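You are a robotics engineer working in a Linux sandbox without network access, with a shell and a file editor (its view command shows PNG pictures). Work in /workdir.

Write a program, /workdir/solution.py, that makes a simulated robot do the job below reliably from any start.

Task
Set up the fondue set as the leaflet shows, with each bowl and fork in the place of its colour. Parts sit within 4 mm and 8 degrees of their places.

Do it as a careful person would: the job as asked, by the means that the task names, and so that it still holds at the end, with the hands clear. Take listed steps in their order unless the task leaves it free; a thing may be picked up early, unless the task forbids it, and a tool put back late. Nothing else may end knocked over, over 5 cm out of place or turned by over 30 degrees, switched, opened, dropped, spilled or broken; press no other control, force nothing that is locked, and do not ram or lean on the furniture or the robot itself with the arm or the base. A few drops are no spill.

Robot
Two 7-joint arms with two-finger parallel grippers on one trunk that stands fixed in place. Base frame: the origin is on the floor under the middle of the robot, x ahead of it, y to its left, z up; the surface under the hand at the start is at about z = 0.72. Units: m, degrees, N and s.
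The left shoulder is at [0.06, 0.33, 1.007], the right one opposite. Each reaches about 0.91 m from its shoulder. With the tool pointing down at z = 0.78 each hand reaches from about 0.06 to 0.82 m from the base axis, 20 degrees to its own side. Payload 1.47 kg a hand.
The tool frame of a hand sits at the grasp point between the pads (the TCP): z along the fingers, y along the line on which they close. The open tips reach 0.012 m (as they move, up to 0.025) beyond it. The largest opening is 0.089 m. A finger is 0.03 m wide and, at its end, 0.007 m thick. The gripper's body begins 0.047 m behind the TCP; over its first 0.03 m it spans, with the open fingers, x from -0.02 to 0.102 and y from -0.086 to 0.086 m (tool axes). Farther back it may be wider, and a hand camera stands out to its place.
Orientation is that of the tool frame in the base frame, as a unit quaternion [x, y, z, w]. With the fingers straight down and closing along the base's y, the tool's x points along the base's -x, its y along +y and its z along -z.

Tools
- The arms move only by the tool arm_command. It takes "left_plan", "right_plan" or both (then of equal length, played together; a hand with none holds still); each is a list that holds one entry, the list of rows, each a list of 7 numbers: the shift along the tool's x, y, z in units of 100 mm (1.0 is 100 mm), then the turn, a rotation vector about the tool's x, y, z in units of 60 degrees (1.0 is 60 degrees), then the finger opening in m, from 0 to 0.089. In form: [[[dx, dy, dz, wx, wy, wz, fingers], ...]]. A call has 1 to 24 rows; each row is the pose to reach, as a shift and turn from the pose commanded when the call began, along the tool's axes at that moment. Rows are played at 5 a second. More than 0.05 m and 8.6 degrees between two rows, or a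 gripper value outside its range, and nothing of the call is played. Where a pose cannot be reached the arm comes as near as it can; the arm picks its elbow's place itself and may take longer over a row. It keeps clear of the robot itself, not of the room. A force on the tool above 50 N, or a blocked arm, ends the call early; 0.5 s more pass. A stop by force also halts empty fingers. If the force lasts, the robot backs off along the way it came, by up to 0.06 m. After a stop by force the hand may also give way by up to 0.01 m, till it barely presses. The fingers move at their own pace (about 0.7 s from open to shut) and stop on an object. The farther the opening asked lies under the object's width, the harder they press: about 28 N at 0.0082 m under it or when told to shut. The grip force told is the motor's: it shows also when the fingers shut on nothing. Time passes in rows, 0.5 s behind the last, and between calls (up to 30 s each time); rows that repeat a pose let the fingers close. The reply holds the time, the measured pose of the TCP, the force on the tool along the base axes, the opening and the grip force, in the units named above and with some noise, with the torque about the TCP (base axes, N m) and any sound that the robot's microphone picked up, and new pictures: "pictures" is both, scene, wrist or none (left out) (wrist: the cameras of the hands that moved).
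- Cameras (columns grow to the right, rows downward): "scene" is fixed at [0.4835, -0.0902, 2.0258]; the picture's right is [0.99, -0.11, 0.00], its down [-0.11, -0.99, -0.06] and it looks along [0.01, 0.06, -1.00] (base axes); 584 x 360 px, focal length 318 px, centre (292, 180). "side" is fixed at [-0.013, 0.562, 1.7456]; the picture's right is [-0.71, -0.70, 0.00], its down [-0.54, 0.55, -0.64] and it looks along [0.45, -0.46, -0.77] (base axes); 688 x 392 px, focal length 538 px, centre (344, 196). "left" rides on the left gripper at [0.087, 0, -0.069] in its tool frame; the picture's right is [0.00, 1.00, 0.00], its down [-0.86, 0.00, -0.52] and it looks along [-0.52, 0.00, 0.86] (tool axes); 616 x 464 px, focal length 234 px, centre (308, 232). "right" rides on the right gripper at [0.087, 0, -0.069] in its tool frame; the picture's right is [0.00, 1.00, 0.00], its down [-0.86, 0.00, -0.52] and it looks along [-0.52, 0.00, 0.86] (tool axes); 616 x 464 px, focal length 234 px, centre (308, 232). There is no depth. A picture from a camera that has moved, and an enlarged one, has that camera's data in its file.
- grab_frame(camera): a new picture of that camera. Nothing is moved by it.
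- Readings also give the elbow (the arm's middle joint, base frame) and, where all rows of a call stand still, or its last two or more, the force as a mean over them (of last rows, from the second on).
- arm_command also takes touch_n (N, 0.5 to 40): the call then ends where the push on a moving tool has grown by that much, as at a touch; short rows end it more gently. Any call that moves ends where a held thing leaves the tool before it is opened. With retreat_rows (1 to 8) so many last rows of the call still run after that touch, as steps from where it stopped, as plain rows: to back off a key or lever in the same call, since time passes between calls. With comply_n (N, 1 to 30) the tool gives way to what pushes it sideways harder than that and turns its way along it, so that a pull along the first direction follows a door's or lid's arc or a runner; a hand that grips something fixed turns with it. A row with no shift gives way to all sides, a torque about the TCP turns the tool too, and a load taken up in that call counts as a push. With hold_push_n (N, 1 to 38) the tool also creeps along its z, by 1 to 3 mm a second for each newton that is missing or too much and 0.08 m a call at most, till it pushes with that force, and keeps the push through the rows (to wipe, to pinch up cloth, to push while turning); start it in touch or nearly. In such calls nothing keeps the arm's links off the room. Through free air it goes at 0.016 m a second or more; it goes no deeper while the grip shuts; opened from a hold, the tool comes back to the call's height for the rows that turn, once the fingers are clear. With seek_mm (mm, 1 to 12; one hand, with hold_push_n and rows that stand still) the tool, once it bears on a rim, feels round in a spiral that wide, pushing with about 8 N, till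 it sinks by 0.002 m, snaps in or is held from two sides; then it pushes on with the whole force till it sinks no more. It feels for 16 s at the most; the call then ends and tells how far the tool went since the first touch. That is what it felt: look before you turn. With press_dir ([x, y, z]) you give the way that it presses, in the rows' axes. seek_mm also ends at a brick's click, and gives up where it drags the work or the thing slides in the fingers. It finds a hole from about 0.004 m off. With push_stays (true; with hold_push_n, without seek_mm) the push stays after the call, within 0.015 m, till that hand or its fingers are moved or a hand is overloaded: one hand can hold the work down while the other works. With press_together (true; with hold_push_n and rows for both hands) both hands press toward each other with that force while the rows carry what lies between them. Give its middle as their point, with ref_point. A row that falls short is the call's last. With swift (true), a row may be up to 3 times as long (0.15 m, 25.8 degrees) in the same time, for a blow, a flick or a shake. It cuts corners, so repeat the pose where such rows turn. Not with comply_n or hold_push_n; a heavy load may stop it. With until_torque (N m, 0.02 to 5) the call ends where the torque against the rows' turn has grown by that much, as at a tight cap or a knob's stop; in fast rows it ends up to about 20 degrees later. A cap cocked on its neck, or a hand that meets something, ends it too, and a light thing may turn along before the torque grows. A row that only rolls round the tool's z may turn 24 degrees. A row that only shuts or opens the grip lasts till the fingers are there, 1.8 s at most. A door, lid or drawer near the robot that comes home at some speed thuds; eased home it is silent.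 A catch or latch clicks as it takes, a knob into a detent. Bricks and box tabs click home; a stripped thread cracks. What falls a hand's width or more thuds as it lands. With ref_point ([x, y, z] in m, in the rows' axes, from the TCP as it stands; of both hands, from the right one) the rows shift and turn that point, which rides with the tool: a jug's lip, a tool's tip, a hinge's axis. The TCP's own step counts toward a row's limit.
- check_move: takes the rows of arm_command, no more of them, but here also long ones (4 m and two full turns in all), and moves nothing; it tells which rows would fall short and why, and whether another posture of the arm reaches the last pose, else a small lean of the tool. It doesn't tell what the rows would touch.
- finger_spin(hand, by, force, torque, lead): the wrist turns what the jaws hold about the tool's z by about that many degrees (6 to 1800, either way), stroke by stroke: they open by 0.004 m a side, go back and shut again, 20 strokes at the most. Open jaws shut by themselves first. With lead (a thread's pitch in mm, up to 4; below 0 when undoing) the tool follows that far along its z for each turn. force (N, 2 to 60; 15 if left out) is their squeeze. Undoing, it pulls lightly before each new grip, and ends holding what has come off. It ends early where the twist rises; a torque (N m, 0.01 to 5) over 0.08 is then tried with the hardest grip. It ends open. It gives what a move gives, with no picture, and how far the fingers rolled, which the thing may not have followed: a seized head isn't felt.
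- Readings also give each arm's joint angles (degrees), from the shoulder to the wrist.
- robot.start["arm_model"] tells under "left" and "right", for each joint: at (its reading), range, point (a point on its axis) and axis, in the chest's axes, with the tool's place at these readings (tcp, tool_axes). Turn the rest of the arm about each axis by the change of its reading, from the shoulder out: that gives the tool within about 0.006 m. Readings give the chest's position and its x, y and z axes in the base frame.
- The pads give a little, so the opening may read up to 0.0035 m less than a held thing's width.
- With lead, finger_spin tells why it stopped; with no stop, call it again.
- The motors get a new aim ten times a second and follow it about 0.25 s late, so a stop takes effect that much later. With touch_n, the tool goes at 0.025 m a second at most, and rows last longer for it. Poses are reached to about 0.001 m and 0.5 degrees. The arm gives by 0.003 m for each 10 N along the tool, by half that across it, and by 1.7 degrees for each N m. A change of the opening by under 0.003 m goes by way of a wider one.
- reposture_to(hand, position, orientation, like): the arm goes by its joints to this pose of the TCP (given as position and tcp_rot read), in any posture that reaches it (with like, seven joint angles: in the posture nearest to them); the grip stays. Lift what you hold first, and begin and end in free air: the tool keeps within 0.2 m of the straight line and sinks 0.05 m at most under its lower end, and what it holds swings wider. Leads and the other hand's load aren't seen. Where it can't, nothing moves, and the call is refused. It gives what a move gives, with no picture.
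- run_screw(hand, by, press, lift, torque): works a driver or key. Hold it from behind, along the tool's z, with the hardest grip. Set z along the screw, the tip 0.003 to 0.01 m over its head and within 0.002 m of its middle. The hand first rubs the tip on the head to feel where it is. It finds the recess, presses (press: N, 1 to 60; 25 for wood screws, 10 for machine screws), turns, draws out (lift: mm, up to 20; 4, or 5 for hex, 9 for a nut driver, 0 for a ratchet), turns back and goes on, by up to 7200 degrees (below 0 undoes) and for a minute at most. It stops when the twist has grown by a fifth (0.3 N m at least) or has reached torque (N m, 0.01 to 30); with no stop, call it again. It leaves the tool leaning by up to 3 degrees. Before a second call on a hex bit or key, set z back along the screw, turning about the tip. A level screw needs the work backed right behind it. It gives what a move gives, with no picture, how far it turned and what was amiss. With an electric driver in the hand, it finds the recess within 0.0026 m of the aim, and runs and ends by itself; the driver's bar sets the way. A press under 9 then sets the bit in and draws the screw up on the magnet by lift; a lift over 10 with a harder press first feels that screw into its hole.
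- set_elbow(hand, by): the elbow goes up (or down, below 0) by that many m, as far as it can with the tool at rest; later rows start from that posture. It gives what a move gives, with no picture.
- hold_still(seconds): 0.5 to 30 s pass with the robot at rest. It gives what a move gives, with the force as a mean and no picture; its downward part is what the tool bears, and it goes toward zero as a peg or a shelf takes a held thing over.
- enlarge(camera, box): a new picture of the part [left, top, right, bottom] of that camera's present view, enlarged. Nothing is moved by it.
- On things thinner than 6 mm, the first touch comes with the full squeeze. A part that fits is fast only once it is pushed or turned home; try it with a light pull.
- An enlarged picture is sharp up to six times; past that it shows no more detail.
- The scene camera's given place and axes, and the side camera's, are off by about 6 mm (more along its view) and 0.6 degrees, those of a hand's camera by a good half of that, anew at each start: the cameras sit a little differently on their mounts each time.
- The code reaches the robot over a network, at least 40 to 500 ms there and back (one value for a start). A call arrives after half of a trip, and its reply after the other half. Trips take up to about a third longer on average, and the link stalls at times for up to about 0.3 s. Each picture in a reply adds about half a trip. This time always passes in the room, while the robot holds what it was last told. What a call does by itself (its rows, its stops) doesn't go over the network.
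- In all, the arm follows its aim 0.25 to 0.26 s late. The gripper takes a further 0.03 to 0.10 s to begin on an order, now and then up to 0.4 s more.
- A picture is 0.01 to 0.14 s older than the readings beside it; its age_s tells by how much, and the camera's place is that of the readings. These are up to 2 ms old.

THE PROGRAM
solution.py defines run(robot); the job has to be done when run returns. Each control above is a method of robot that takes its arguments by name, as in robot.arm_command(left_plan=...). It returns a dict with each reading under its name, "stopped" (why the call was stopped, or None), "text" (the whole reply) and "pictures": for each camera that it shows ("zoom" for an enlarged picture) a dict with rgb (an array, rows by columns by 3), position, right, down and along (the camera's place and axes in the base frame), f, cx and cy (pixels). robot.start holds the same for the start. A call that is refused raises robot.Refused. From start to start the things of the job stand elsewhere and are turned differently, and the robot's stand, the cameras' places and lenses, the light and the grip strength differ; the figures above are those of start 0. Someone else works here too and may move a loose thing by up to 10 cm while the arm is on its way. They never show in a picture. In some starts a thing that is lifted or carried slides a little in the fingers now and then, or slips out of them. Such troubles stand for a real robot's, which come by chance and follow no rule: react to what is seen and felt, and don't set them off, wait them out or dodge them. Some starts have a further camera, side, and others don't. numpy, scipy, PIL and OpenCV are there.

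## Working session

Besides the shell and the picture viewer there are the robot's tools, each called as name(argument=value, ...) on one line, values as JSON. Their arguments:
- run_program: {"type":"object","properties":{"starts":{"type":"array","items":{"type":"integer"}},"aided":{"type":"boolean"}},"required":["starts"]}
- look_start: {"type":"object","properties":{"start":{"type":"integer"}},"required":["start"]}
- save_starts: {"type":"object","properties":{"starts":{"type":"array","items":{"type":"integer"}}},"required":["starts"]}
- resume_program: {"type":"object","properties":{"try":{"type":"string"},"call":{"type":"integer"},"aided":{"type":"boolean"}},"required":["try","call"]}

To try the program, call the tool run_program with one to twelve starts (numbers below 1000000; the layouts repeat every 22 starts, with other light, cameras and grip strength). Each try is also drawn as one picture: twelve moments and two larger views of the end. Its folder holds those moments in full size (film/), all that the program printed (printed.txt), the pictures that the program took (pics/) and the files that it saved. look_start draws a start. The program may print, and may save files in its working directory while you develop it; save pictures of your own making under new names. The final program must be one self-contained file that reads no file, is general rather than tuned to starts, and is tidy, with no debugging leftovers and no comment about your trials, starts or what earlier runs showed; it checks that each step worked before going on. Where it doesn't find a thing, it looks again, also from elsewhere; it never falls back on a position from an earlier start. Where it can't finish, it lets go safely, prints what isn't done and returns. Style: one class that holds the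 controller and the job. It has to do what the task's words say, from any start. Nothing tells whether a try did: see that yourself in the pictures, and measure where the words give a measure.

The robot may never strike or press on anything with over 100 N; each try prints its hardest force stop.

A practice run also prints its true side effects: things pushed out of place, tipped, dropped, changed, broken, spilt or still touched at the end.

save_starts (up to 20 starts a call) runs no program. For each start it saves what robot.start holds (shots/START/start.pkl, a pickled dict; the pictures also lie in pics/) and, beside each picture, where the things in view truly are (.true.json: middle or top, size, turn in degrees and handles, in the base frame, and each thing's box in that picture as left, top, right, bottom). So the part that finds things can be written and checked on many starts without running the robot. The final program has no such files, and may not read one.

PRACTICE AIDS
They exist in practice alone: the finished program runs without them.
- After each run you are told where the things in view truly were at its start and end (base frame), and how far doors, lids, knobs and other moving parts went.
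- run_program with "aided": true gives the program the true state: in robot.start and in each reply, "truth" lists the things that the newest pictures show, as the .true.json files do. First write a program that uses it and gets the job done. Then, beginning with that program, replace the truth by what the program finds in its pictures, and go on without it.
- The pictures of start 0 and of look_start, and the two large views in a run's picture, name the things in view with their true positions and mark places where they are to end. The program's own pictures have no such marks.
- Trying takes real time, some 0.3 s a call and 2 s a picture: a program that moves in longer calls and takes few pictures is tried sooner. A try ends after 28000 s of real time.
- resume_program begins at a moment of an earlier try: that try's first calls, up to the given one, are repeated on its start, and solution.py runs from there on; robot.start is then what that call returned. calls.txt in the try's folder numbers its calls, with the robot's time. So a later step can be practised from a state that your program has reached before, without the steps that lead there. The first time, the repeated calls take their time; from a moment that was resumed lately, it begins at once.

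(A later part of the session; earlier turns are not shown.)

```bash
cd /workdir; cat src/e_plan.py
```

```text
# ---------------------------------------------------------------- planning

ROOM = 0.014    # how much wider than a part the fingers open around it
HOVER = 0.025   # how high over its seat a part is measured before it is set in
BALL = unit(np.array([way for way in itertools.product((-1, 0, 1), repeat=3) if any(way)], float))


@functools.lru_cache(maxsize=None)
def grasps_of_kind(name):
    """The ways to hold a kind of part, but for the swing about its axis."""
    grasps = []
    for option, lean in itertools.product(KINDS[name].grips, range(-170, 181, 10)):
        pad = np.stack(np.meshgrid(np.linspace(-0.5, 0.5, 34) * PAD_WIDTH, 0, fingertip(option.width) - np.arange(31) * MM),
                       -1).reshape(-1, 3)
        leaned = apply(tool_pose([0, 0, 0, 0, lean, 0]), pad)
        rise = option.low - leaned[:, 2].min() if abs(lean) <= 90 else option.high - leaned[:, 2].max()
        touching = (leaned[:, 2] + rise < option.high) & (leaned[:, 2] + rise > max(option.low, 0))
        hidden = 38 < lean < 65 and SHAPES[name].slender
        grasps += [Record(place=tool_pose([-leaned[touching, 0].mean(), side * option.radius, rise, 0, lean, 0]),
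                          width=option.width, contact=pad[touching].mean(axis=0), cost=option.cost + 0.7 * hidden)
                   for side in ((1, -1) if option.radius else (0,))]
    return grasps


def grasps_of(part):
    """The ways to hold a part as it lies: the tool's pose in the part's axes, the pads' middle, width and cost."""
    grasps, up = [], part.pose[2, :3]
    swings = np.array([pose(angles=heading(up) + swing) for swing in range(0, 360, 10)])
    floor = skin_at(part)[:, 2].min() + 0.5 * MM if up[2] < 0.9 else 0
    for grasp in grasps_of_kind(part.kind):
        for place in swings @ grasp.place:
            slant, steep = up @ place[:3, 1], -up @ place[:3, 2]
            if abs(slant) < 0.4 and steep > 0.3:
                sunk = max(0, floor - apply(part.pose @ place, fingers(round(grasp.width / MM))[1])[:, 2].min())
                grasps.append(Record(**{**vars(grasp), 'place': shifted(place, up * sunk),
                                        'cost': grasp.cost + 2 * (1 - steep) + 8 * slant ** 2}))
    return grasps


def way_in(tool):
    """The most nearly upward direction in which open fingers come off what is between them."""
    return unit(UP - tool[2, 1] * tool[:3, 1])


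def arm_skin(shoulder, tools, opening, load=np.zeros((0, 3))):
    """Points on the hand, wrist and forearm, and on the load, for each of the tool's poses."""
    skin = np.vstack([fingers(round(opening / MM))[1], PALM_SKIN, load])
    posture = arm_posture(shoulder, tools)
    joints = [posture.wrist + part * (posture.elbow - posture.wrist) for part in (0, 0.25, 0.5)]
    joints.append(tools[:, :3, 3] - WRIST[1] * tools[:, :3, 2])
    return np.concatenate([skin @ tools[:, :3, :3].transpose(0, 2, 1) + tools[:, None, :3, 3]]
                          + [joint[:, None] + 0.06 * BALL for joint in joints], axis=1)


def free_room(points, things, limit):
    """The least distance from the points to the table and the things, up to the limit."""
    columns = np.ascontiguousarray(points.reshape(-1, 3).T)
    low, high = columns.min(axis=1), columns.max(axis=1)
    limit = min(limit, low[2] - TABLE)
    for thing, solid in ((thing, solid) for thing in things for solid in thing.shape.solids):
        place = thing.pose @ solid.place
        centre, half = place[:3, 3], np.abs(place[:3, :3]) @ solid.half + max(limit, 0)
        if (centre - half < high).all() and (centre + half > low).all():
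            near = columns
            for axis in (2, 0, 1):
                near = near.compress(np.abs(near[axis] - centre[axis]) < half[axis], axis=1)
            limit = distance_to(solid, unapply(place, near.T)).min(initial=limit)
    return limit


def crowding(shoulder, tool, opening, things):
    """The cost of coming down on a part with the tool, by how close the hand comes to the things."""
    heights = np.array([0, 0.012, 0.025, 0.045, 0.07, 0.1])
    points = arm_skin(shoulder, shifted(np.tile(tool, (6, 1, 1)), heights[:, None] * way_in(tool)), opening)
    tips = points[0, :len(fingers(round(opening / MM))[1])]
    tips[:, 2] = np.maximum(tips[:, 2], tips[:, 2].min() + 7 * MM)
    tight = free_room(tips, things, 0.006)
    wide = free_room(points[:, len(tips):], things, 0.015) if tight > 0.002 else 0
    tight = free_room(points[1:, :len(tips)], things, tight) if wide > 0.003 else 0
    return ((0.006 - tight) / 0.003) ** 2 + ((0.015 - wide) / 0.009) ** 2 if tight > 0.002 else np.inf


def effort(shoulder, tools, rise):
    """The strain of working at each of the tool's poses and at a height above it."""
    costs = [strain(arm_posture(shoulder, shifted(tools, UP * height))) for height in (-0.005, rise)]
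    return np.maximum(*costs) + 0.6 * (1 + tools[:, 2, 2])


def best_move(part, goals, shoulders, others, spoilt, limit=np.inf, held=None):
    """The cheapest hand, grasp and goal by which the part goes to one of the goals in a single move.

    The first of the shoulders' hands is preferred, and tool poses that went wrong earlier are avoided."""
    grasps = [held] if held else grasps_of(part)
    places = np.array([grasp.place for grasp in grasps]).reshape(-1, 4, 4)
    rise = 2 * HOVER + max(goals[0].depth, KINDS[part.kind].depth if part.base else 0)
    best, known = None, {}

    def surcharge(hand, tool, width, obstacles):
        key = hand, width, len(obstacles), (np.round(tool * 500) + 0.0).tobytes()
        if key not in known:
            known[key] = crowding(shoulders[hand], tool, width + ROOM, obstacles) + sum(
                3 for earlier in spoilt if length(earlier[:3, 3] - tool[:3, 3]) < 0.02
                and length(turn_of(between(earlier, tool))) < 25)
        return known[key]

    for rank, (hand, shoulder) in enumerate(shoulders.items() if grasps else ()):
        picks = part.pose @ places
        puts = np.array([goal.pose for goal in goals])[:, None] @ places
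        costs = ((0 if held else effort(shoulder, picks, rise)) + [grasp.cost for grasp in grasps]
                 + effort(shoulder, puts.reshape(-1, 4, 4), rise).reshape(len(goals), -1)
                 + angle(picks[:, :3, 0], puts[..., :3, 0]) / 400 + 0.3 * rank)
        for goal, index in zip(*np.unravel_index(np.argsort(costs, axis=None), costs.shape)):
            cost, width = costs[goal, index], grasps[index].width
            if cost >= 0.85 * limit - 0.05:
                break
            cost += 0 if held else surcharge(hand, picks[index], width, others + [part])
            if cost < limit:
                cost += surcharge(hand, puts[goal, index], width, others)
            if cost < limit:
                best, limit = Record(hand=hand, grasp=grasps[index], goal=goals[goal], cost=cost), cost
    return best


def path_through(shoulder, corners, step):
    """Tool poses along corners given as coordinates whose swing is counted from the arm's own direction."""
    pieces = [np.linspace(start, end, 1 + int(max(1, np.ceil(length((end - start)[:3]) / step),
                                                  np.ceil((length((end - start)[3:]) + 200 * length((end - start)[:2]))
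                                                          / (200 * step)))))[1:]
              for start, end in zip(corners[:-1], corners[1:])]
    coordinates = np.vstack(pieces)
    coordinates[:, 3] += heading(coordinates[:, :3] - shoulder)
    return tool_pose(coordinates)


def clear_path(shoulder, start, end, opening, load, things, step):
    """A short and low way between two poses of the tool on which the arm and its load touch nothing."""
    ends = np.array([coordinates_of(start), coordinates_of(end)])
    ends[:, 3] = wrapped(ends[:, 3] - heading(ends[:, :3] - shoulder))
    inward = np.c_[unit((shoulder - ends[:, :3]) * [1, 1, 0]), np.zeros((2, 3))]
    routes = [ends]
    for height, pull, drawn in itertools.product(np.arange(0.78, 1.13, 0.025), (0, 0.04, 0.1), (0, 0.1, 0.2)):
        tops = ends + pull * inward
        tops[:, 2] = np.maximum(ends[:, 2], height)
        middle = tops.mean(axis=0) + drawn * inward.mean(axis=0)
        for bend in (0, 0.5):
            middle[4] += bend * (15 - middle[4])
            routes.append(np.array([ends[0], tops[0], middle, tops[1], ends[1]]))
    routes.sort(key=lambda route: length(np.diff(route[:, :3], axis=0)).sum() + np.abs(np.diff(route[:, 4])).sum() / 900)
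    at_ends = free_room(arm_skin(shoulder, np.array([start, end]), opening, load), things, 0.02)
    for margin, spare in ((0.015, 0.0), (0.007, 0.0), (0.003, 0.15)):
        for route in routes:
            tools = path_through(shoulder, route, 0.02)
            if (np.isfinite(strain(arm_posture(shoulder, tools), spare)).all() and free_room(
                    arm_skin(shoulder, tools, opening, load), things, margin) >= min(margin, at_ends - 2 * MM)):
                return path_through(shoulder, route, step)
    return None


def resting(thing, tilt, turn, height):
    """The pose in which a thing, tilted and turned, rests at a height with its coloured part over the origin."""
    place = pose(axes='xz', angles=(tilt, turn))
    return shifted(place, np.r_[-apply(place, thing.shape.coat)[:, :2].mean(axis=0),
                                height - apply(place, thing.shape.skin)[:, 2].min()])


def stances_of(thing):
    """The ways in which a thing can stand on the table or the tray."""
    period = KINDS[thing.kind].period if thing.kind in KINDS else 360
    height = TABLE + {'ring': 0.016}.get(thing.kind, 0.004 * (thing.kind in KINDS))
    return [resting(thing, 0, turn, height)
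            for turn in np.arange(0, period or 1, np.degrees(0.14 * thing.shape.thickness / thing.shape.reach))]


def falls_of(part):
    """The ways in which a part may lie after a fall, on the table or on the board."""
    if part.shape.slender:
        turns = [(90, turn) for turn in range(0, 360, 6)]
    else:
        turns = [(tilt, turn) for tilt in range(0, 181, 30)
                 for turn in np.linspace(0, 360, 1 + int(15 * np.sin(np.radians(tilt))), endpoint=False)]
    return [resting(part, tilt, turn, TABLE + height) for tilt, turn in turns for height in (0.003, 0.024)]


def misplacement(part, place):
    """How far (m) a part is from a pose, and by how many degrees it is tilted and spun."""
    change, period = between(place, part.pose), KINDS[part.kind].period
    on_axis = part.shape.middle * UP
    return (length(apply(change, on_axis) - on_axis), angle(change[:3, 2], UP),
            abs(wrapped(heading(change[:3, 0]), period)) if period else 0)
```

```bash
cd /workdir; cat src/f_job.py
```

```text
# ---------------------------------------------------------------- the job

SURE = 0.42
SURVEY = {'right': [(0.42, -0.45, TABLE), (0.72, -0.45, TABLE), (0.84, -0.04, 0.80), (0.52, -0.06, TABLE)],
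          'left': [(0.44, 0.24, TABLE), (0.73, 0.27, TABLE)]}
PARKING = {'right': tool_pose([0.33, -0.55, 1.12, -30, 0, 0]), 'left': tool_pose([0.33, 0.55, 1.12, 30, 0, 0])}
LINE_OF_SIGHT = np.array([-np.sin(np.radians(15)), 0, np.cos(np.radians(15))])


class FondueSetter:
    """Drives the arms and sets up the fondue set. A step that goes wrong raises RuntimeError."""

    def __init__(self, robot):
        self.robot = robot
        self.reading = robot.start
        self.shoulders = {hand: np.add(robot.start['arm_model'][hand]['point'][0], robot.start['chest position'])
                          for hand in HANDS}
        self.lenses = {hand: robot.start['pictures'][hand] for hand in HANDS}
        self.cameras = {hand: between(self.tool(hand), camera_pose(self.lenses[hand])) for hand in HANDS}
        self.mounts = {hand: np.eye(4) for hand in HANDS}
        self.openings = dict.fromkeys(HANDS, WIDEST)
        self.active = None
        self.load = None
        self.spoilt = []
        self.vacated = []
        self.parts = [self.new_thing(*step) for step in STEPS]
        self.things = [self.new_thing(name) for name in ('board', 'rack', 'leaflet', 'tray')] + self.parts
        self.board = self.thing('board')

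    @staticmethod
    def new_thing(name, colour=None, carrier=None, seat=None):
        return Record(kind=name, shape=SHAPES[name], colour=colour, carrier=carrier, seat=seat, pose=None, base=None,
                      name=f'{colour} {name}' if name in ('bowl', 'fork') else name, last_seen=None, done=False)

    def thing(self, name):
        return next(thing for thing in self.things if thing.name == name)

    def known(self, but=None):
        return [thing for thing in self.things if thing.pose is not None and thing is not but]

    # ------------------------------------------------------------ moving

    def tool(self, hand):
        result = shifted(np.eye(4), self.reading[f'{hand}_position'])
        result[:3, :3] = Rotation.from_quat(self.reading[f'{hand}_tcp_rot']).as_matrix()
        return result

    def play(self, hand, poses, **options):
        """Takes the tool through the poses and lets it settle. Tells why it stopped early, if it did."""
        poses = [*poses, poses[-1]]
        for first in range(0, len(poses), 24):
            steps = [between(self.tool(hand), place) for place in poses[first:first + 24]]
            rows = [[*(step[:3, 3] / 0.1).tolist(), *(turn_of(step) / 60).tolist(), self.openings[hand]] for step in steps]
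            self.reading = self.robot.arm_command(**{f'{hand}_plan': [rows]}, pictures='none', **options)
            if self.load:
                self.check_load()
            if self.reading['stopped']:
                return self.reading['stopped']
        return None

    def slide(self, hand, target, step=0.02, **options):
        return self.play(hand, glide(self.tool(hand), target, step), **options)

    def set_fingers(self, hand, opening):
        self.openings[hand] = float(opening)
        self.play(hand, [self.tool(hand)] * 2)

    def has_reached(self, hand, target, distance=0.008):
        error = between(self.tool(hand), target)
        return length(error[:3, 3]) < distance and length(turn_of(error)) < 3

    def carried(self):
        """Points on what the hand holds, in the tool's axes."""
        return apply(np.linalg.inv(self.load.grasp.place), self.load.part.shape.skin) if self.load else np.zeros((0, 3))

    def obstacles(self):
        return self.known(self.load and self.load.part)

    def travel(self, hand, target):
        """Takes the tool to a pose on a way that is clear, with the other arm out of the way."""
        if self.active != hand:
            if self.active:
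                self.travel(self.active, PARKING[self.active])
            self.active = hand
        opening = max(self.openings[hand], self.reading[f'{hand}_width'])
        for _ in range(3):
            path = clear_path(self.shoulders[hand], self.tool(hand), target, opening, self.carried(), self.obstacles(),
                              0.025 if self.load else 0.038)
            if path is None:
                break
            self.play(hand, path + path[-1:])
            if self.has_reached(hand, target):
                return
            self.straighten(hand)
        self.spoilt.append(target)
        raise RuntimeError(f'the {hand} hand found no way')

    def straighten(self, hand):
        """Gives the arm its usual posture where the tool is."""
        tool = self.tool(hand)
        try:
            self.reading = self.robot.reposture_to(
                hand=hand, position=tool[:3, 3].tolist(), orientation=Rotation.from_matrix(tool[:3, :3]).as_quat().tolist(),
                like=arm_posture(self.shoulders[hand], tool[None]).joints[0].tolist())
        except self.robot.Refused:
            pass

    # ------------------------------------------------------------ looking

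    def view(self, hand, *points):
        """A picture of the hand's camera, enlarged to the points."""
        lens = self.lenses[hand]
        local = unapply(self.tool(hand) @ self.cameras[hand] @ self.mounts[hand], np.vstack(points))
        pixels = local[:, :2] / np.maximum(local[:, 2:], 0.02) * lens['f'] + [lens['cx'], lens['cy']]
        size = np.array(lens['rgb'].shape[1::-1])
        box = np.r_[np.clip(pixels.min(axis=0) - 10, 0, size - 100), np.clip(pixels.max(axis=0) + 10, 100, size)]
        picture = self.robot.enlarge(camera=hand, box=box.astype(int).tolist())['pictures']['zoom']
        body = Record(pose=camera_pose(picture) @ np.linalg.inv(self.cameras[hand]),
                      shape=Record(solids=fingers(round(self.reading[f'{hand}_width'] / MM))[0]))
        view = make_view(picture, hand, body)
        view.camera = view.given @ self.mounts[hand]
        return view

    def close_view(self, hand, part):
        return self.view(hand, skin_at(part), circle(part.shape.thickness / 2 + 0.02, middle_of(part), 0.01)[0])

    def look_at(self, spot, radius, hand=None, swing=0, lean=15):
        """A view of the surroundings of a spot, with the tool as near to the swing and lean as the arm allows."""
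        spot, distance = np.array(spot), max(0.24, 1.85 * radius)
        hand = self.load.hand if self.load else hand or min(
            HANDS, key=lambda name: length(spot - self.shoulders[name]) - 0.15 * (name == self.active))
        shoulder = self.shoulders[hand]
        choices = np.array(list(itertools.product(range(-90, 91, 15), range(0, 61, 10), (1, 1.25, 1.5))), float)
        tools = tool_pose(np.c_[np.zeros((len(choices), 3)), choices[:, 0] + heading(spot - shoulder), choices[:, 1],
                                np.zeros(len(choices))])
        tools[:, :3, 3] = spot - np.einsum('nij,nj->ni', tools[:, :3, :3],
                                           LINE_OF_SIGHT * distance * choices[:, 2:] + self.cameras[hand][:3, 3])
        costs = (strain(arm_posture(shoulder, tools)) + np.abs(choices[:, 0] - swing) / 40
                 + np.abs(choices[:, 1] - lean) / 20 + 3 * choices[:, 2])
        for index in np.argsort(costs)[:np.isfinite(costs).sum()]:
            if free_room(arm_skin(shoulder, tools[[index]], WIDEST, self.carried()), self.obstacles(), 0.03) >= 0.03:
                self.openings[hand] = 0.0 if self.load else WIDEST
                self.travel(hand, tools[index])
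                return self.view(hand, *(circle(radius, spot + UP * height, 0.02)[0] for height in (0, 0.03)))
        raise RuntimeError(f'the {hand} hand cannot look there')

    def move_to(self, thing, place):
        """Notes a thing's new pose, and that of what sits in it."""
        before, thing.pose = thing.pose, place
        for part in self.known():
            if part.base is thing:
                self.move_to(part, place @ between(before, part.pose))

    def accept(self, thing, found, least=SURE):
        """Takes over the pose at which a thing was found, if that is sure enough. Tells whether it is."""
        if found.sure >= least:
            self.move_to(thing, found.pose)
        return found.sure >= least

    def lose(self, part):
        part.last_seen, part.pose, part.base, part.done = part.pose, None, None, False

    def measure(self, part, views):
        """Corrects the pose of a part at rest by the views, and notes in which seat it is."""
        others = self.known(part)
        if part.base and part.shape.slender:
            found = refine(part, views, others, SEATED, changes(rises=(0, 0.011)), 0.005)
        else:
            found = refine(part, views, others, LOOSE, LEANING)
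        if not self.accept(part, found):
            self.lose(part)
            raise RuntimeError(f'the {part.name} is not where it was')
        self.note_seat(part)

    def note_seat(self, part):
        """Notes whether a part sits in a seat, and whether that is its place."""
        part.base, part.done = None, False
        for base, seat in self.seats_for(part):
            place = self.seat_pose(base, seat)
            distance, tilt, spin = misplacement(part, place)
            if distance < 0.0035 and tilt < 4:
                part.base, part.done = base, (base.name, seat) == (part.carrier, part.seat) and spin < 5
                self.move_to(part, pose(np.r_[middle_of(part)[:2] if part.shape.slender else part.pose[:2, 3], place[2, 3]],
                                        'z', heading(part.pose[:3, 0])))

    def seats_for(self, part):
        """The free seats that a part of this kind fits, as the carrier and the place in it."""
        seats = [(self.thing(other.carrier), other.seat) for other in self.parts if other.kind == part.kind]
        seats += [(self.thing('rack'), seat) for seat in RACK_SEATS.get(part.kind, ())]
        return [(base, seat) for base, seat in seats if base.pose is not None and (base.done or base.kind not in KINDS)
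                and not any(length(other.pose[:3, 3] - self.seat_pose(base, seat)[:3, 3]) < 0.008
                            for other in self.known(part) if other.kind == part.kind)]

    def seat_pose(self, base, seat, spin=0):
        along = heading(base.pose[:3, 1]) if base.kind == 'rack' else heading(self.board.pose[:3, 0])
        return pose(apply(base.pose, np.array(seat) * MM), 'z', along + spin)

    def in_seats(self, part, views, seats):
        """Copies of a part fitted to the views in each of the seats."""
        trials = [placed(part, self.seat_pose(base, seat)) for base, seat in seats]
        return [refine(trial, showing(trial, views), self.known(part), SEATED, reach=0.004) for trial in trials]

    def spot_standing(self, thing, views, centre, radius):
        """Searches the views for a thing as it stands when it is laid out. Tells whether they show it."""
        if thing.kind in RACK_SEATS:
            findings = self.in_seats(thing, views, [seat for seat in self.seats_for(thing) if seat[0].kind == 'rack'])
        else:
            findings = locate(thing, views, self.known(thing), stances_of(thing), np.array(centre), radius)
        if not findings or not self.accept(thing, surest(findings)):
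            return False
        if thing.kind in KINDS:
            self.note_seat(thing)
        return True

    def spot_anyhow(self, part, view, centre, radius):
        """Searches a view for a part in any pose, and makes sure of it from two sides. Tells whether it is found."""
        others = self.known(part)
        findings = (self.in_seats(part, [view], self.seats_for(part))
                    + locate(part, [view], others, falls_of(part), np.array(centre), radius))
        doubted = []
        for found in sorted(findings, key=lambda found: -found.sure):
            middle = middle_of(found)
            if found.sure < 0.25 or len(doubted) == 3:
                break
            if any(length(middle - earlier) < 0.02 for earlier in doubted):
                continue
            views = [self.look_at(middle, part.shape.reach + 0.04, swing=swing, lean=35) for swing in (-55, 55)]
            ray = (view.camera[:3, 3] - middle) / (view.camera[2, 3] - middle[2])
            trials = [placed(part, shifted(found.pose, rise * ray)) for rise in (0, -0.02, 0.02, 0.045, 0.08)]
            found = surest(refine(trial, views + [view], others, FALLEN, reach=0.012) for trial in trials)
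            found = refine(found, views + [view], others, FALLEN, changes(about_x=(0, -20, 20), about_y=(-20, 20)))
            found = surest(refine(trial, views, others, LOOSE, reach=0.004) for trial in lookalikes(found))
            if not crowded(found, others) and self.accept(part, found):
                self.note_seat(part)
                return True
            doubted.append(middle)
        return False

    def find(self, thing):
        """Looks for a thing around where it was last seen, then all over the table, each from several sides."""
        spots = [(spot, 0.25, swing) for swing in (45, -45) for hand in HANDS for spot in SURVEY[hand]]
        last = thing.last_seen if thing.pose is None else thing.pose
        if last is not None:
            near = np.r_[apply(last, thing.shape.middle)[:2], TABLE + 0.02]
            spots.sort(key=lambda entry: length(entry[0] - near))
            spots = [(near, 0.13 + thing.shape.reach, swing) for swing in (0, 70, -70)] + spots
        for spot, radius, swing in spots:
            try:
                view = self.look_at(spot, radius, swing=swing)
                if (self.spot_anyhow(thing, view, spot, radius) if thing.kind in KINDS
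                        else self.spot_standing(thing, [view], spot, radius)):
                    return
            except RuntimeError as setback:
                print(f'Setback: {setback}.')
        raise RuntimeError(f'the {thing.name} is not to be seen')

    def check_furniture(self, thing):
        """Measures the board or the rack anew from two sides, and searches for it if it is gone. Gives the views."""
        for _ in range(2):
            views = [self.look_at(middle_of(thing), 0.19, swing=swing, lean=35) for swing in (-40, 40)]
            if self.accept(thing, refine(thing, views, self.known(thing), FLAT, reach=0.012), 0.55):
                break
            self.find(thing)
        return views

    def survey(self):
        """Looks the table over, calibrates the hand cameras on the board and finds all things."""
        views = [self.look_at(spot, 0.25, hand) for hand in HANDS for spot in SURVEY[hand]]
        board, rack = self.board, self.thing('rack')
        if not self.spot_standing(board, views[3:5], (0.57, -0.05, TABLE), 0.3):
            self.find(board)
        close = [self.look_at(middle_of(board) - 0.03 * UP, 0.18, hand, swing, lean)
                 for hand in HANDS[::-1] for swing, lean in ((-75, 15), (0, 40), (75, 15))]
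        board.pose[2, 3] = TABLE
        for reach, used in ((0.015, close), (0.006, views + close), (0.003, views + close)):
            fit(board, used, [], FLAT, reach, mounts=self.mounts)
            for view in views + close:
                view.camera = view.given @ self.mounts[view.hand]
        if certainty(board, close, []) < 0.6:
            raise RuntimeError('the cameras could not be calibrated on the board')
        if not self.spot_standing(rack, views, (0.6, -0.1, TABLE), 0.65):
            self.find(rack)
        views += [self.look_at(apply(rack.pose, np.array([0.05, 0, 0.06])), 0.19, swing=swing, lean=45)
                  for swing in (-30, 30)]
        missing = [thing for thing in sorted(self.things, key=lambda thing: -thing.shape.reach)
                   if thing.pose is None and not self.spot_standing(thing, views, (0.6, -0.1, TABLE), 0.65)]
        for thing in missing:
            self.find(thing)

    # ------------------------------------------------------------ choosing moves

    def goals_in(self, part, base, seat, spins):
        return [Record(base=base, seat=seat, spin=spin, depth=KINDS[part.kind].depth,
                       pose=self.seat_pose(base, seat, spin)) for spin in spins]

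    def stops_for(self, part):
        """Places where a part can wait to be gripped anew, in groups that serve the next move alike."""
        period, others = KINDS[part.kind].period, self.known(part)
        for base, seat in self.seats_for(part):
            for spin in range(0, period or 1, 30):
                yield self.goals_in(part, base, seat, range(spin, spin + 360, period or 10))
        spots = self.vacated + [apply(self.thing(name).pose, np.array(spot) * MM) for name, spot in FLAT_SPOTS]
        spots.sort(key=lambda spot: length(spot - (0.5, 0, TABLE)))
        stances = [(0, turn) for turn in range(0, period or 1, 30) if not part.shape.slender]
        stances += [(90, turn) for turn in range(0, 360, 30) if part.pose[2, 2] < 0.5]
        for tilt, turn in stances:
            places = [shifted(resting(part, tilt, turn, 0), spot) for spot in spots]
            free = [place for place in places
                    if free_room(apply(place, part.shape.skin) + 0.012 * UP, others, 0.011) >= 0.011]
            for place in free[:3]:
                yield [Record(base=None, depth=0.0, pose=place @ pose(angles=spin))
                       for spin in range(0, 360, 360 if period == 360 else 10)]

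    def plan(self, part, straight=True):
        """The next move for a part: into its place, or to a stop on the way from which that is easier."""
        hands = [self.load.hand] if self.load else sorted(HANDS, key=lambda hand: hand != self.active)
        shoulders, others = {hand: self.shoulders[hand] for hand in hands}, self.known(part)
        held = self.load and self.load.grasp
        finals = self.goals_in(part, self.thing(part.carrier), part.seat, range(0, 360, KINDS[part.kind].period or 10))
        move = best_move(part, finals, shoulders, others, self.spoilt, held=held) if straight else None
        limit, makeshifts = move.cost if move else np.inf, []
        for stops in self.stops_for(part):
            if limit < 4:
                break
            first = best_move(part, stops, shoulders, others, self.spoilt, limit - 2.5, held)
            if first:
                parked = Record(**{**vars(part), 'pose': first.goal.pose, 'base': first.goal.base})
                second = best_move(parked, finals, self.shoulders, others, self.spoilt, limit - 2 - first.cost)
                makeshifts.append(first)
                if second:
                    move, limit = first, 2 + first.cost + second.cost
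        if not move and not makeshifts:
            raise RuntimeError(f'no hand can bring the {part.name} to its place')
        return move or min(makeshifts, key=lambda first: first.cost - 10 * first.goal.pose[2, 2])

    # ------------------------------------------------------------ handling

    def above(self, part, grasp):
        """The tool's pose on its way to a grasp, with the fingertips well over the part."""
        tool = part.pose @ grasp.place
        tips = apply(tool, fingers(round(grasp.width / MM))[1])[:, 2].min()
        return shifted(tool, (skin_at(part)[:, 2].max() - tips + 0.03) * way_in(tool))

    def approach(self, part):
        """Brings an open hand over a part and measures it from there, till the chosen grasp holds good."""
        for _ in range(4):
            move, base, expected = self.plan(part), part.base, skin_at(part)
            self.openings[move.hand] = move.grasp.width + ROOM
            self.travel(move.hand, self.above(part, move.grasp))
            try:
                self.measure(part, [self.close_view(move.hand, part)])
            except RuntimeError:
                if base and base.kind not in KINDS:
                    self.check_furniture(base)
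                raise
            if length(skin_at(part) - expected).max() < 0.012 and np.isfinite(crowding(
                    self.shoulders[move.hand], part.pose @ move.grasp.place, self.openings[move.hand], self.known())):
                return move
        raise RuntimeError(f'the {part.name} cannot be measured')

    def pick(self, part, hand, grasp):
        """Grips a part from above it and lifts it."""
        target = part.pose @ grasp.place
        self.slide(hand, shifted(self.above(part, grasp), -0.02 * way_in(target)))
        self.slide(hand, target, 0.01, touch_n=4)
        if self.has_reached(hand, target, 0.0035):
            self.set_fingers(hand, 0)
        if abs(self.reading[f'{hand}_width'] - grasp.width) > 0.0045:
            self.spoilt.append(target)
            self.set_fingers(hand, grasp.width + ROOM)
            self.slide(hand, self.above(part, grasp))
            raise RuntimeError(f'the grip on the {part.name} missed')
        grasp.place = grasp.place @ pose(between(target, self.tool(hand))[:3, 3] * [1, 0, 1])
        if not part.base and not part.shape.slender and skin_at(part)[:, 2].min() < TABLE + 0.002 and part.pose[2, 2] > 0.999:
            self.vacated.append(np.r_[part.pose[:2, 3], TABLE])
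        rise = HOVER + (KINDS[part.kind].depth if part.base else 0.02)
        self.load = Record(part=part, hand=hand, grasp=grasp, width=self.reading[f'{hand}_width'])
        part.base, part.done = None, False
        if self.slide(hand, shifted(self.tool(hand), rise * UP), 0.01, touch_n=20):
            self.spoilt.append(target)
            self.slide(hand, target, 0.005, touch_n=4)
            self.let_go()
            raise RuntimeError(f'the {part.name} does not come free')

    def check_load(self):
        """Follows the held part with the tool, and notices when the fingers have lost it."""
        load = self.load
        load.part.pose = self.tool(load.hand) @ np.linalg.inv(load.grasp.place)
        if self.reading[f'{load.hand}_width'] < 0.4 * load.width:
            self.load = None
            self.lose(load.part)
            raise RuntimeError(f'the {load.part.name} slipped out of the fingers')

    def sight_in(self, goal):
        """Measures the seat and the held part in one picture. Tells the tool's pose that seats the part."""
        part, hand, grasp = self.load.part, self.load.hand, self.load.grasp
        view = self.view(hand, skin_at(part), circle(0.07, goal.pose[:3, 3] + goal.depth * UP, 0.01)[0])
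        tool, others = view.body.pose, self.known(part)
        part.pose = tool @ np.linalg.inv(grasp.place)
        pads = pose(apply(tool, grasp.contact), 'z', heading(tool[:3, 1]) - 90)
        found = refine(part, [view], others, HELD, changes((0, -0.009), about_y=(0, -8, 8)), frame=pads)
        if found.sure < 0.6:
            slid = changes((0.006, 0, -0.009, -0.018), about_y=(-45, -30, -17, 0, 17, 30, 45))
            found = surest([found, refine(part, [view], others, HELD * [2, 1, 2, 1, 3, 1], slid, frame=pads)])
        if not self.accept(part, found, 0.3):
            raise RuntimeError(f'the {part.name} is not to be seen in the hand')
        grasp.place = between(part.pose, tool)
        if goal.base:
            furniture = self.board if goal.base.kind in KINDS else goal.base
            if not self.accept(furniture, refine(furniture, [view], self.known(furniture), SHIFTED, reach=0.004), 0.35):
                raise RuntimeError(f'the {furniture.name} is not where it was')
            goal.pose = self.seat_pose(goal.base, goal.seat, goal.spin)
        return goal.pose @ grasp.place

    def set_in(self, seated, depth):
        """Lowers the held part into its seat, and feels around if it lands on the rim. Tells whether it went in."""
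        hand = self.load.hand
        line_down = shifted(seated, (depth + 0.006) * UP)
        self.slide(hand, line_down, 0.01, touch_n=4)
        for spiral in (3, 5, None):
            line_down[2, 3] = seated[2, 3] - 0.003
            self.slide(hand, line_down, max(0.002, depth / 18), touch_n=4)
            if spiral and depth and self.tool(hand)[2, 3] - seated[2, 3] > 0.003:
                self.play(hand, [self.tool(hand)] * 6, hold_push_n=4, seek_mm=spiral,
                          press_dir=(-self.tool(hand)[2, :3]).tolist())
            line_down = self.tool(hand)
            if line_down[2, 3] - seated[2, 3] < (0.003 if depth else 0.008):
                return True
        self.slide(hand, shifted(line_down, (seated[2, 3] + depth + HOVER - line_down[2, 3]) * UP), 0.01, touch_n=20)
        return False

    def put(self, goal):
        """Brings the held part over its goal, sets it down, lets go and looks how it rests."""
        part, hand = self.load.part, self.load.hand
        seated, misses = goal.pose @ self.load.grasp.place, 0
        for _ in range(5):
            if not self.has_reached(hand, shifted(seated, (goal.depth + HOVER) * UP), 0.005):
                self.travel(hand, shifted(seated, (goal.depth + HOVER) * UP))
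            seated = self.sight_in(goal)
            if misses == 2 or not np.isfinite(crowding(self.shoulders[hand], seated, self.load.grasp.width + ROOM / 2,
                                                       self.known(part))):
                break
            if self.has_reached(hand, shifted(seated, (goal.depth + HOVER) * UP), 0.006):
                if self.set_in(seated, goal.depth):
                    self.let_go()
                    part.pose, part.base = goal.pose, goal.base
                    self.measure(part, [self.close_view(hand, part)])
                    return
                misses += 1
        self.spoilt.append(seated)
        raise RuntimeError(f'the {part.name} does not go where it should')

    def let_go(self):
        load, self.load = self.load, None
        self.set_fingers(load.hand, load.grasp.width + ROOM)
        self.slide(load.hand, self.above(load.part, load.grasp), 0.01)

    # ------------------------------------------------------------ the whole job

    def set_up(self, part):
        """Brings a part to its place, starting over after each setback. Tells whether there was one."""
        self.spoilt, setbacks, refusals = [], 0, 0
        for _ in range(14):
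            try:
                if self.load:
                    refusals += 1
                    self.check_furniture(self.board)
                    self.put(self.plan(part, straight=refusals % 2).goal)
                elif part.pose is None:
                    self.find(part)
                else:
                    move = self.approach(part)
                    if not part.done:
                        self.pick(part, move.hand, move.grasp)
                        self.put(move.goal)
                if part.done:
                    return setbacks > 0
            except (RuntimeError, self.robot.Refused) as setback:
                print(f'Setback: {setback}.')
                setbacks += 1
                if part.pose is None and 'not to be seen' in str(setback):
                    break
        raise RuntimeError(f'the {part.name} could not be set in its place')

    def review(self):
        """Looks at the board from two sides and measures again the parts that should sit on it uncovered."""
        views = self.check_furniture(self.board)
        for part in self.parts:
            cover = KINDS[part.kind].cover
            if part.done and not (cover and self.thing(cover).done):
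                try:
                    self.measure(part, views)
                except RuntimeError as setback:
                    print(f'Setback: {setback}.')

    def stand_back(self):
        """Sets down what is still held and takes the hands clear."""
        try:
            if self.load:
                self.put(self.plan(self.load.part, straight=False).goal)
        except RuntimeError:
            if self.load:
                self.slide(self.load.hand, shifted(self.tool(self.load.hand), -0.3 * UP), 0.01, touch_n=4)
                self.let_go()
        self.travel(self.active, PARKING[self.active])

    def work(self):
        try:
            self.survey()
            for _ in range(2 * len(self.parts)):
                to_do = [part for part in self.parts if not part.done]
                if to_do and (self.set_up(to_do[0]) or len(to_do) == 1):
                    self.review()
        except (RuntimeError, self.robot.Refused) as trouble:
            print(f'Stopped: {trouble}.')
        try:
            self.stand_back()
        except (RuntimeError, self.robot.Refused) as trouble:
            print(f'The hands may not be clear: {trouble}.')
        left_over = [part.name for part in self.parts if not part.done]
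        print(f'Not done: {", ".join(left_over)}.' if left_over else 'The fondue set is set up.')


def run(robot):
    FondueSetter(robot).work()
```

```bash
cd /workdir; cat dev/trace.py dev/lib.py dev/p1.py dev/refit.py dev/v.py dev/lg.sh
```

```text
# ======== development trace (not part of the final program)
import pickle, time, traceback
_log = open('log.txt', 'w'); _views = []; _state = Record(truth=[], calls=0, job=None, t0=time.time())
def say(*a): print(f"[{_state.calls} {_state.job.reading.get('time_s', 0):.0f}s]", *a, file=_log, flush=True)
_NAMES = {'cup': 'candle cup', 'tea light': 'tea light', 'ring': 'pot ring', 'pot': 'fondue pot', 'lid': 'fondue lid', 'leg': 'stand leg', 'board': 'fondue board'}
def true_of(t):
    n = _NAMES.get(t.kind, f'{t.colour} dip bowl' if t.kind == 'bowl' else f'{t.colour} fondue fork')
    c = [x for x in _state.truth if x['name'] == n]
    return min(c, key=lambda x: length(np.array(x['centre']) - apply(t.pose, t.shape.middle))) if c and t.pose is not None else None
def versus(t):
    if t.pose is None: return 'lost'
    x = true_of(t); s = f"{apply(t.pose, t.shape.middle).round(4)} tilt {angle(t.pose[:3, 2], UP):.1f} yaw {heading(t.pose[:3, 0]):.1f}"
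    if x: s += f" | err {((apply(t.pose, t.shape.middle) - x['centre']) / MM).round(1)} true tilt {x['tilt']} yaw {x['yaw']}"
    return s
class Proxy:
    def __init__(s, r): s._r = r
    def __getattr__(s, n):
        f = getattr(s._r, n)
        if n in ('start', 'Refused'): return f
        def g(**k):
            _state.calls += 1
            try: r = f(**k)
            except s._r.Refused as e: say('REFUSED', n, e); raise
            if r.get('truth') is not None and r.get('pictures'): _state.truth = r['truth']
            if n == 'arm_command':
                h = 'right' if 'right_plan' in k else 'left'; J = _state.job; T0 = J.tool(h); row = k[h + '_plan'][0][-1]
                want = T0 @ nudge(np.r_[np.array(row[:3]) * 0.1, np.radians(row[3:6]) * 60]); old = J.reading; J.reading = r; T = J.tool(h); J.reading = old
                q = np.array(r[h + '_joint angles']); nat = arm_posture(J.shoulders[h], T[None]).joints[0]
                say(f"   {h[0]} n{len(k[h + '_plan'][0])} {'T%g' % k['touch_n'] if 'touch_n' in k else ''} at {coordinates_of(T)[:3].round(4)} {coordinates_of(T)[3:].round(1)} miss {((T[:3, 3] - want[:3, 3]) / MM).round(1)} {length(turn_of(between(T, want))):.1f} w {r[h + '_width'] / MM:.1f} F {r[h + '_ft_force']} dq {np.abs(wrapped(q - nat)).max():.0f}",
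                    ('STOP ' + str(r['stopped'])) if r['stopped'] else '', *[f'{a}={b}' for a, b in r.items() if 'sound' in a or 'heard' in a], q.round().tolist() if r['stopped'] and 'touch' not in r['stopped'] else '')
            elif n != 'enlarge': say('  ', n, r['stopped'])
            return r
        return g
def wrap(name, after=None, before=None):
    f = getattr(FondueSetter, name)
    def g(self, *a, **k):
        if before: before(self, *a, **k)
        r = f(self, *a, **k)
        if after: after(self, r, *a, **k)
        return r
    setattr(FondueSetter, name, g)
def snapshot(J): return [(t.name, t.kind, t.colour, None if t.pose is None else t.pose.copy()) for t in J.things]
def after_view(J, v, hand, pts):
    v.call = _state.calls
    _views.append(dict(call=_state.calls, hand=hand, mount=J.mounts[hand].copy(), tool=v.body.pose, width=J.reading[hand + '_width'], before=snapshot(J), truth=_state.truth, fits=[], held=J.load.part.name if J.load else None))
wrap('view', after_view)
_refine = refine
def refine(thing, views, others, play, reach=0.008, frame=None):
    p0 = thing.pose; r = _refine(thing, views, others, play, reach, frame); _state.sure = r; _state.last = (p0, thing.pose, play, reach, frame); return r
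def after_measure(J, r, t, views, *a, **k):
    say('measure', t.name, 'OK' if r else 'FAILED', f'{_state.sure:.2f} moved {((apply(_state.last[1], t.shape.middle) - apply(_state.last[0], t.shape.middle)) / MM).round(1)}', versus(t))
    _views[-1]['fits'].append((t.name, *_state.last, _state.sure))
wrap('measure', after_measure)
wrap('search', lambda J, r, t, *a, **k: say('search', t.name, r, versus(t), f'cpu {time.process_time():.0f}'))
wrap('plan', lambda J, m, p, *a, **k: say('PLAN', p.name, m.hand, f'lean {coordinates_of(m.grasp.place)[4]:.0f} width {m.grasp.width / MM:.0f} cost {m.cost:.2f} to {m.goal.base.name} {m.goal.seat} spin {m.goal.spin} cpu {time.process_time():.0f}'))
wrap('set_in', lambda J, r, seated, d: say('set_in', r, f'left {(J.tool(J.load.hand)[2, 3] - seated[2, 3]) / MM:.1f}'))
wrap('survey', lambda J, r: say('mounts', [np.r_[m[:3, 3] / MM, turn_of(m)].round(2) for m in J.mounts.values()]))
_print = print
def print(*a, **k):
    _print(*a, **k)
    if 'file' not in k: say('PRINT', *a)
def run(robot):
    J = _state.job = FondueSetter(Proxy(robot))
    try: J.work()
    except Exception: say(traceback.format_exc()); _print(traceback.format_exc()[-600:])
    finally:
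        pickle.dump(dict(views=_views, end=snapshot(J), mounts=J.mounts), open('trace.pkl', 'wb')); say(f'real {time.time() - _state.t0:.0f}s cpu {time.process_time():.0f}s')
import pickle,sys,time,json,glob,os
ROOT='/workdir/'; sys.path.insert(0,ROOT+'dev'); from mv import mont,fitpad
for f in ('a_head','b_shapes','c_arm','d_sight','e_plan','f_job'): exec(compile(open(ROOT+f'src/{f}.py').read(),f,'exec'))
def body_of(tool,width):
    solids,skin=fingers(int(round(width/MM)))
    return Record(pose=tool,shape=Record(solids=solids))
def load_views(path):
    out={}
    for p in pickle.load(open(path,'rb')):
        v=make_view(p,p['hand'],body_of(camera_pose(p)@np.linalg.inv(p['mount']),p['width'])); v.rgb=p['rgb']; v.name=p['name']; out[p['name']]=v
    return out
def draw(view,things,scale=2,colour=(0,255,255)):
    im=cv2.resize(np.ascontiguousarray(view.rgb),None,fx=scale,fy=scale,interpolation=cv2.INTER_CUBIC)
    for t in things:
        if t.pose is None: continue
        d=length(t.pose[:3,3]-view.camera[:3,3])/view.f
        P,_=outline(t,view.camera[:3,3],max(4*d,0.002),[view.body]+[o for o in things if o.pose is not None])
        for u in project(view,P):
            if np.abs(u).max()<3000: cv2.circle(im,tuple(int(x) for x in ((u+0.5)*scale-0.5)*16),16,colour,-1,cv2.LINE_AA,4)
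    return im
def truth(s):
    out={}
    for ss in (s,s+22):
      for f in sorted(glob.glob(ROOT+f'shots/{ss}/pics/*.true.json')):
        for t in json.load(open(f))['things']: out[(t['name'],tuple(np.round(t['centre'],2)))]=t
    return list(out.values())
def save(im,path='/tmp/m.png'): cv2.imwrite(path,im[...,::-1])
def rectify(view,frame,xs,ys,scale=3,grid=10):
    """frame plane z=0; x range xs, y range ys (mm); picture right = +x, up = +y"""
    X,Y=np.meshgrid(np.arange(xs[0],xs[1],1/scale),np.arange(ys[1],ys[0],-1/scale))
    im=sample(view.rgb,project(view,apply(frame,np.stack([X,Y,0*X],-1)*MM)),cv2.INTER_CUBIC)
    return im
def gridon(im,xs,ys,scale,grid=10,label=2):
    im=np.ascontiguousarray(im,np.uint8); o=im.copy()
    for x in range(int(np.ceil(xs[0]/grid))*grid,xs[1],grid):
        u=int(round((x-xs[0])*scale)); cv2.line(o,(u,0),(u,im.shape[0]),(0,255,255),1)
        if x%(grid*label)==0: cv2.putText(im,str(x),(u+1,12),0,0.4,(255,255,0),1); cv2.putText(o,str(x),(u+1,12),0,0.4,(255,255,0),1)
    for y in range(int(np.ceil(ys[0]/grid))*grid,ys[1],grid):
        v=int(round((ys[1]-y)*scale)); cv2.line(o,(0,v),(im.shape[1],v),(0,255,255),1)
        if y%(grid*label)==0: cv2.putText(im,str(y),(1,v-2),0,0.4,(255,255,0),1); cv2.putText(o,str(y),(1,v-2),0,0.4,(255,255,0),1)
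    return cv2.addWeighted(im,0.75,o,0.25,0)
def calibrated(s):
    V=load_views(ROOT+f'runs/010_start{s}/views.pkl'); mounts,bp=pickle.load(open(ROOT+f'dev/cal{s}.pkl','rb'))
    for v in V.values(): v.camera=v.given@mounts[v.hand]
    return V,bp
def crop(view,thing,others=(),size=300,over=True,grow=1.5):
    c=project(view,apply(thing.pose,thing.shape.middle)); d=length(apply(thing.pose,thing.shape.middle)-view.camera[:3,3])
    r=grow*thing.shape.reach*view.f/d; k=size/2/r
    M=np.array([[k,0,size/2-k*c[0]],[0,k,size/2-k*c[1]]])
    im=cv2.warpAffine(np.ascontiguousarray(view.rgb),M,(size,size),flags=cv2.INTER_CUBIC)
    if over:
        P,_=outline(thing,view.camera[:3,3],max(7/k*d/view.f,0.0005),[view.body,*others])
        for u in project(view,P): cv2.circle(im,tuple(int(x) for x in (M@np.r_[u,1])*16),12,(0,255,255),-1,cv2.LINE_AA,4)
    return im
def load_run(name):
    d=sorted(glob.glob(ROOT+f'runs/{name}*'))[0]; T=pickle.load(open(d+'/trace.pkl','rb')); out=[]
    for meta,f in zip(T['views'],sorted(glob.glob(d+'/pics/*_zoom.png'),key=lambda f:int(os.path.basename(f).split('_')[0]))):
        out.append((meta,f))
    return T,out
def run_view(entry,mounts=None):
    meta,f=entry; p=json.load(open(f[:-4]+'.json')); p['rgb']=np.ascontiguousarray(cv2.imread(f)[...,::-1])


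    v=make_view(p,meta['hand'],body_of(meta['tool'],meta['width'])); v.rgb=p['rgb']; v.camera=v.given@(mounts[v.hand] if mounts else meta['mount']); v.meta=meta; v.file=f
    return v
def things_from(snap):
    return [Record(name=n,kind=k,colour=c,shape=SHAPES[k],pose=p,base=None,carrier=None,done=False) for n,k,c,p in snap]
# offline planning over the true layouts
exec(open('/workdir/dev/lib.py').read())
NAMES={'cup':'candle cup','tea light':'tea light','ring':'pot ring','pot':'fondue pot','lid':'fondue lid'}
def world(s):
    R=Record(start=pickle.load(open(ROOT+f'shots/{s}/start.pkl','rb')),Refused=KeyError)
    J=FondueSetter(R); T=truth(s); get=lambda n:[t for t in T if t['name']==n]
    b=get('fondue board')[0]; J.thing('board').pose=pose((*b['centre'][:2],TABLE),'z',b['yaw'])@pose((0,-0.02,0))
    f=[t for t in T if 'fork' in t['name'] and t['name'][0] in 'yrg'][0]; k={'y':3,'r':1,'g':0}[f['name'][0]]
    rack=J.thing('rack'); rack.pose=pose((*f['centre'][:2],TABLE),'z',f['yaw']+90)@pose((-0.12,-RACK_FORKS[k][1]*MM,0))
    r=get('pot ring')[0]; J.thing('tray').pose=pose((*r['centre'][:2],TABLE),'z',r['yaw']+90)@pose((-0.0715,-0.062,0))
    if os.path.exists(ROOT+f'dev/things{s}.pkl'): J.thing('leaflet').pose=[p for n,k,p in pickle.load(open(ROOT+f'dev/things{s}.pkl','rb')) if n=='leaflet'][0]
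    else: J.thing('leaflet').pose=pose((b['centre'][0]+0.2,b['centre'][1]+0.05,TABLE))
    legs=iter(RACK_SEATS['leg'])
    for p in J.parts:
        if p.kind=='leg': p.pose=J.seat_pose(rack,next(legs)); p.base=rack
        elif p.kind=='fork': p.pose=J.seat_pose(rack,RACK_SEATS['fork'][('green','red','blue','yellow').index(p.colour)]); p.base=rack
        else:
            t=get(NAMES.get(p.kind,f'{p.colour} dip bowl'))
            if not t: print('  no truth for',p.name); p.done=True; continue
            t=t[0]; p.pose=pose(t['centre'],'z',t['yaw'])@pose(-p.shape.middle)
            if p.pose[2,3]<TABLE: p.pose[2,3]=TABLE
    return J
if __name__=='__main__':
  for s in map(int,sys.argv[1:]):
    J=world(s); out=[]; t0=time.time(); here={h:PARKING[h] for h in HANDS}
    for p in J.parts:
        for k in range(3):
            if p.done: break
            try: m=J.plan(p)
            except RuntimeError as e: out.append(f'{p.name}:FAIL'); p.pose=J.seat_pose(J.thing(p.carrier),p.seat); p.done=True; break
            sh=J.shoulders[m.hand]; hov=J.above(p,m.grasp); flag=''
            if clear_path(sh,here[m.hand],hov,m.grasp.width+ROOM,np.zeros((0,3)),J.known(),0.03) is None: flag+='!go'
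            d=KINDS[p.kind].depth; c=apply(np.linalg.inv(m.grasp.place),p.shape.skin); A=shifted(p.pose@m.grasp.place,UP*(HOVER+(d if p.base else 0.01))); B=shifted(m.goal.pose@m.grasp.place,UP*(d+HOVER))
            path=clear_path(sh,A,B,m.grasp.width,np.vstack([c,c-0.01*B[2,:3]]),J.known(p),0.03)
            if path is None: flag+='!carry'
            p.pose=m.goal.pose; p.base=m.goal.base; J.active=m.hand; here={h:PARKING[h] for h in HANDS}; here[m.hand]=J.above(p,m.grasp)
            dd,tt=misplacement(p,J.seat_pose(J.thing(p.carrier),p.seat)); p.done=dd<0.003 and tt<5
            out.append(f"{p.name.replace(' ','')[:2] if p.kind not in('bowl','fork') else p.name[0]+p.kind[0].upper()}:{m.hand[0]}{coordinates_of(m.grasp.place)[4]:.0f}{'w' if m.grasp.width<0.01 and p.kind=='bowl' else ''}/{m.cost:.1f}{'' if p.done else '>>'}{flag}")
    print(s,f'{time.time()-t0:.0f}s',' '.join(out),flush=True)
# usage: refit.py run [kinds...]  -- repeats the recorded fits with the present code
exec(open('/workdir/dev/lib.py').read())
NAMES={'cup':'candle cup','tea light':'tea light','ring':'pot ring','pot':'fondue pot','lid':'fondue lid','leg':'stand leg','board':'fondue board'}
def true_of(t,truth):
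    n=NAMES.get(t.kind,f'{t.colour} dip bowl' if t.kind=='bowl' else f'{t.colour} fondue fork'); c=[x for x in truth if x['name']==n]
    return min(c,key=lambda x:length(np.array(x['centre'])-apply(t.pose,t.shape.middle))) if c else None
if __name__=='__main__':
  stats={}
  for run in sys.argv[1].split(','):
    T,E=load_run(run); mounts=pickle.load(open(f'/tmp/cal{run}.pkl','rb'))[0] if os.path.exists(f'/tmp/cal{run}.pkl') else None
    for e in E:
        if not e[0]['fits']: continue
        v=run_view(e,mounts); th=[t for t in things_from(e[0]['before']) if t.pose is not None]
        for name,p0,p1,play,reach,frame,sure in e[0]['fits']:
            t=min((t for t in th if t.name==name),key=lambda t:length(t.pose[:3,3]-p0[:3,3]))
            if sys.argv[2:] and t.kind not in sys.argv[2:]: t.pose=p1; continue
            t.pose=p0; q=refine(t,[v],th,play,reach,frame); x=true_of(t,e[0]['truth'])
            if x and q>0.2:
                err=(apply(t.pose,t.shape.middle)-x['centre'])/MM; mode='held' if e[0]['held']==name else 'free' if play[2]>0.001 else 'fixed'
                stats.setdefault((t.kind,mode),[]).append([*np.abs(err[:2]),err[2],abs(angle(t.pose[:3,2],UP)-x['tilt']),q])
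  for k,a in sorted(stats.items()):
    a=np.array(a); print(k,len(a),'xy mean',a[:,:2].mean().round(2),'max',a[:,:2].max().round(1),'z',a[:,2].mean().round(1),'±',a[:,2].std().round(1),'tilt',a[:,3].mean().round(1),a[:,3].max().round(1),'sure',a[:,4].mean().round(2),a[:,4].min().round(2))
# usage: v.py run call [call...]  -- shows the views taken at those calls, plain and with the fitted outlines
exec(open('/workdir/dev/lib.py').read())
args=[a for a in sys.argv[1:] if not a.startswith('-')]
T,E=load_run(args[0]); ims=[]
for c in args[1:]:
    e=[e for e in E if e[0]['call']==int(c)][0]; v=run_view(e); th=things_from(e[0]['before'])
    for name,p0,p1,*_ in e[0]['fits']:
        cand=[t for t in th if t.name==name and t.pose is not None]
        min(cand,key=lambda t:length(t.pose[:3,3]-p0[:3,3])).pose=p1
    im=v.rgb.copy() if '-p' in sys.argv else draw(v,th,scale=1)
    if '-g' in sys.argv: im=np.uint8(255*(im/255.)**0.6)
    cv2.putText(im,c,(5,20),0,0.7,(255,255,0),2); ims.append(im)
    if '-b' in sys.argv: ims.append(np.uint8(255*(v.rgb/255.)**(0.6 if '-g' in sys.argv else 1)))
n=2 if len(ims)<=4 else 3
while len(ims)%n: ims.append(0*ims[0])
save(np.vstack([np.hstack(ims[i:i+n]) for i in range(0,len(ims),n)]))
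#!/bin/bash
# usage: lg.sh run from to [m]  (m: with moves)
f=$(ls -d /workdir/runs/$1*|head -1)/log.txt
awk -F'[[ ]' -v a=$2 -v b=$3 '$2>=a && $2<=b' $f | { if [ -z "$4" ]; then grep -v '\]    [lr] n'; else cat; fi; } | sed -E 's/ dq [0-9]*//; s/np.float64\(([-0-9]*)[^)]*\)/\1/g; s/STOP stopped in row ([0-9]+) \([a-z]* hand\): the force on the tool ch.*/TOUCH r\1/; s/ +/ /g; s/\[ /[/g; s/ \]/]/g; s/^\[([0-9]+) [0-9]+s\]/\1/; s/ yaw [-0-9.]+//g; s/ cpu [0-9]+//' | cut -c1-170
```

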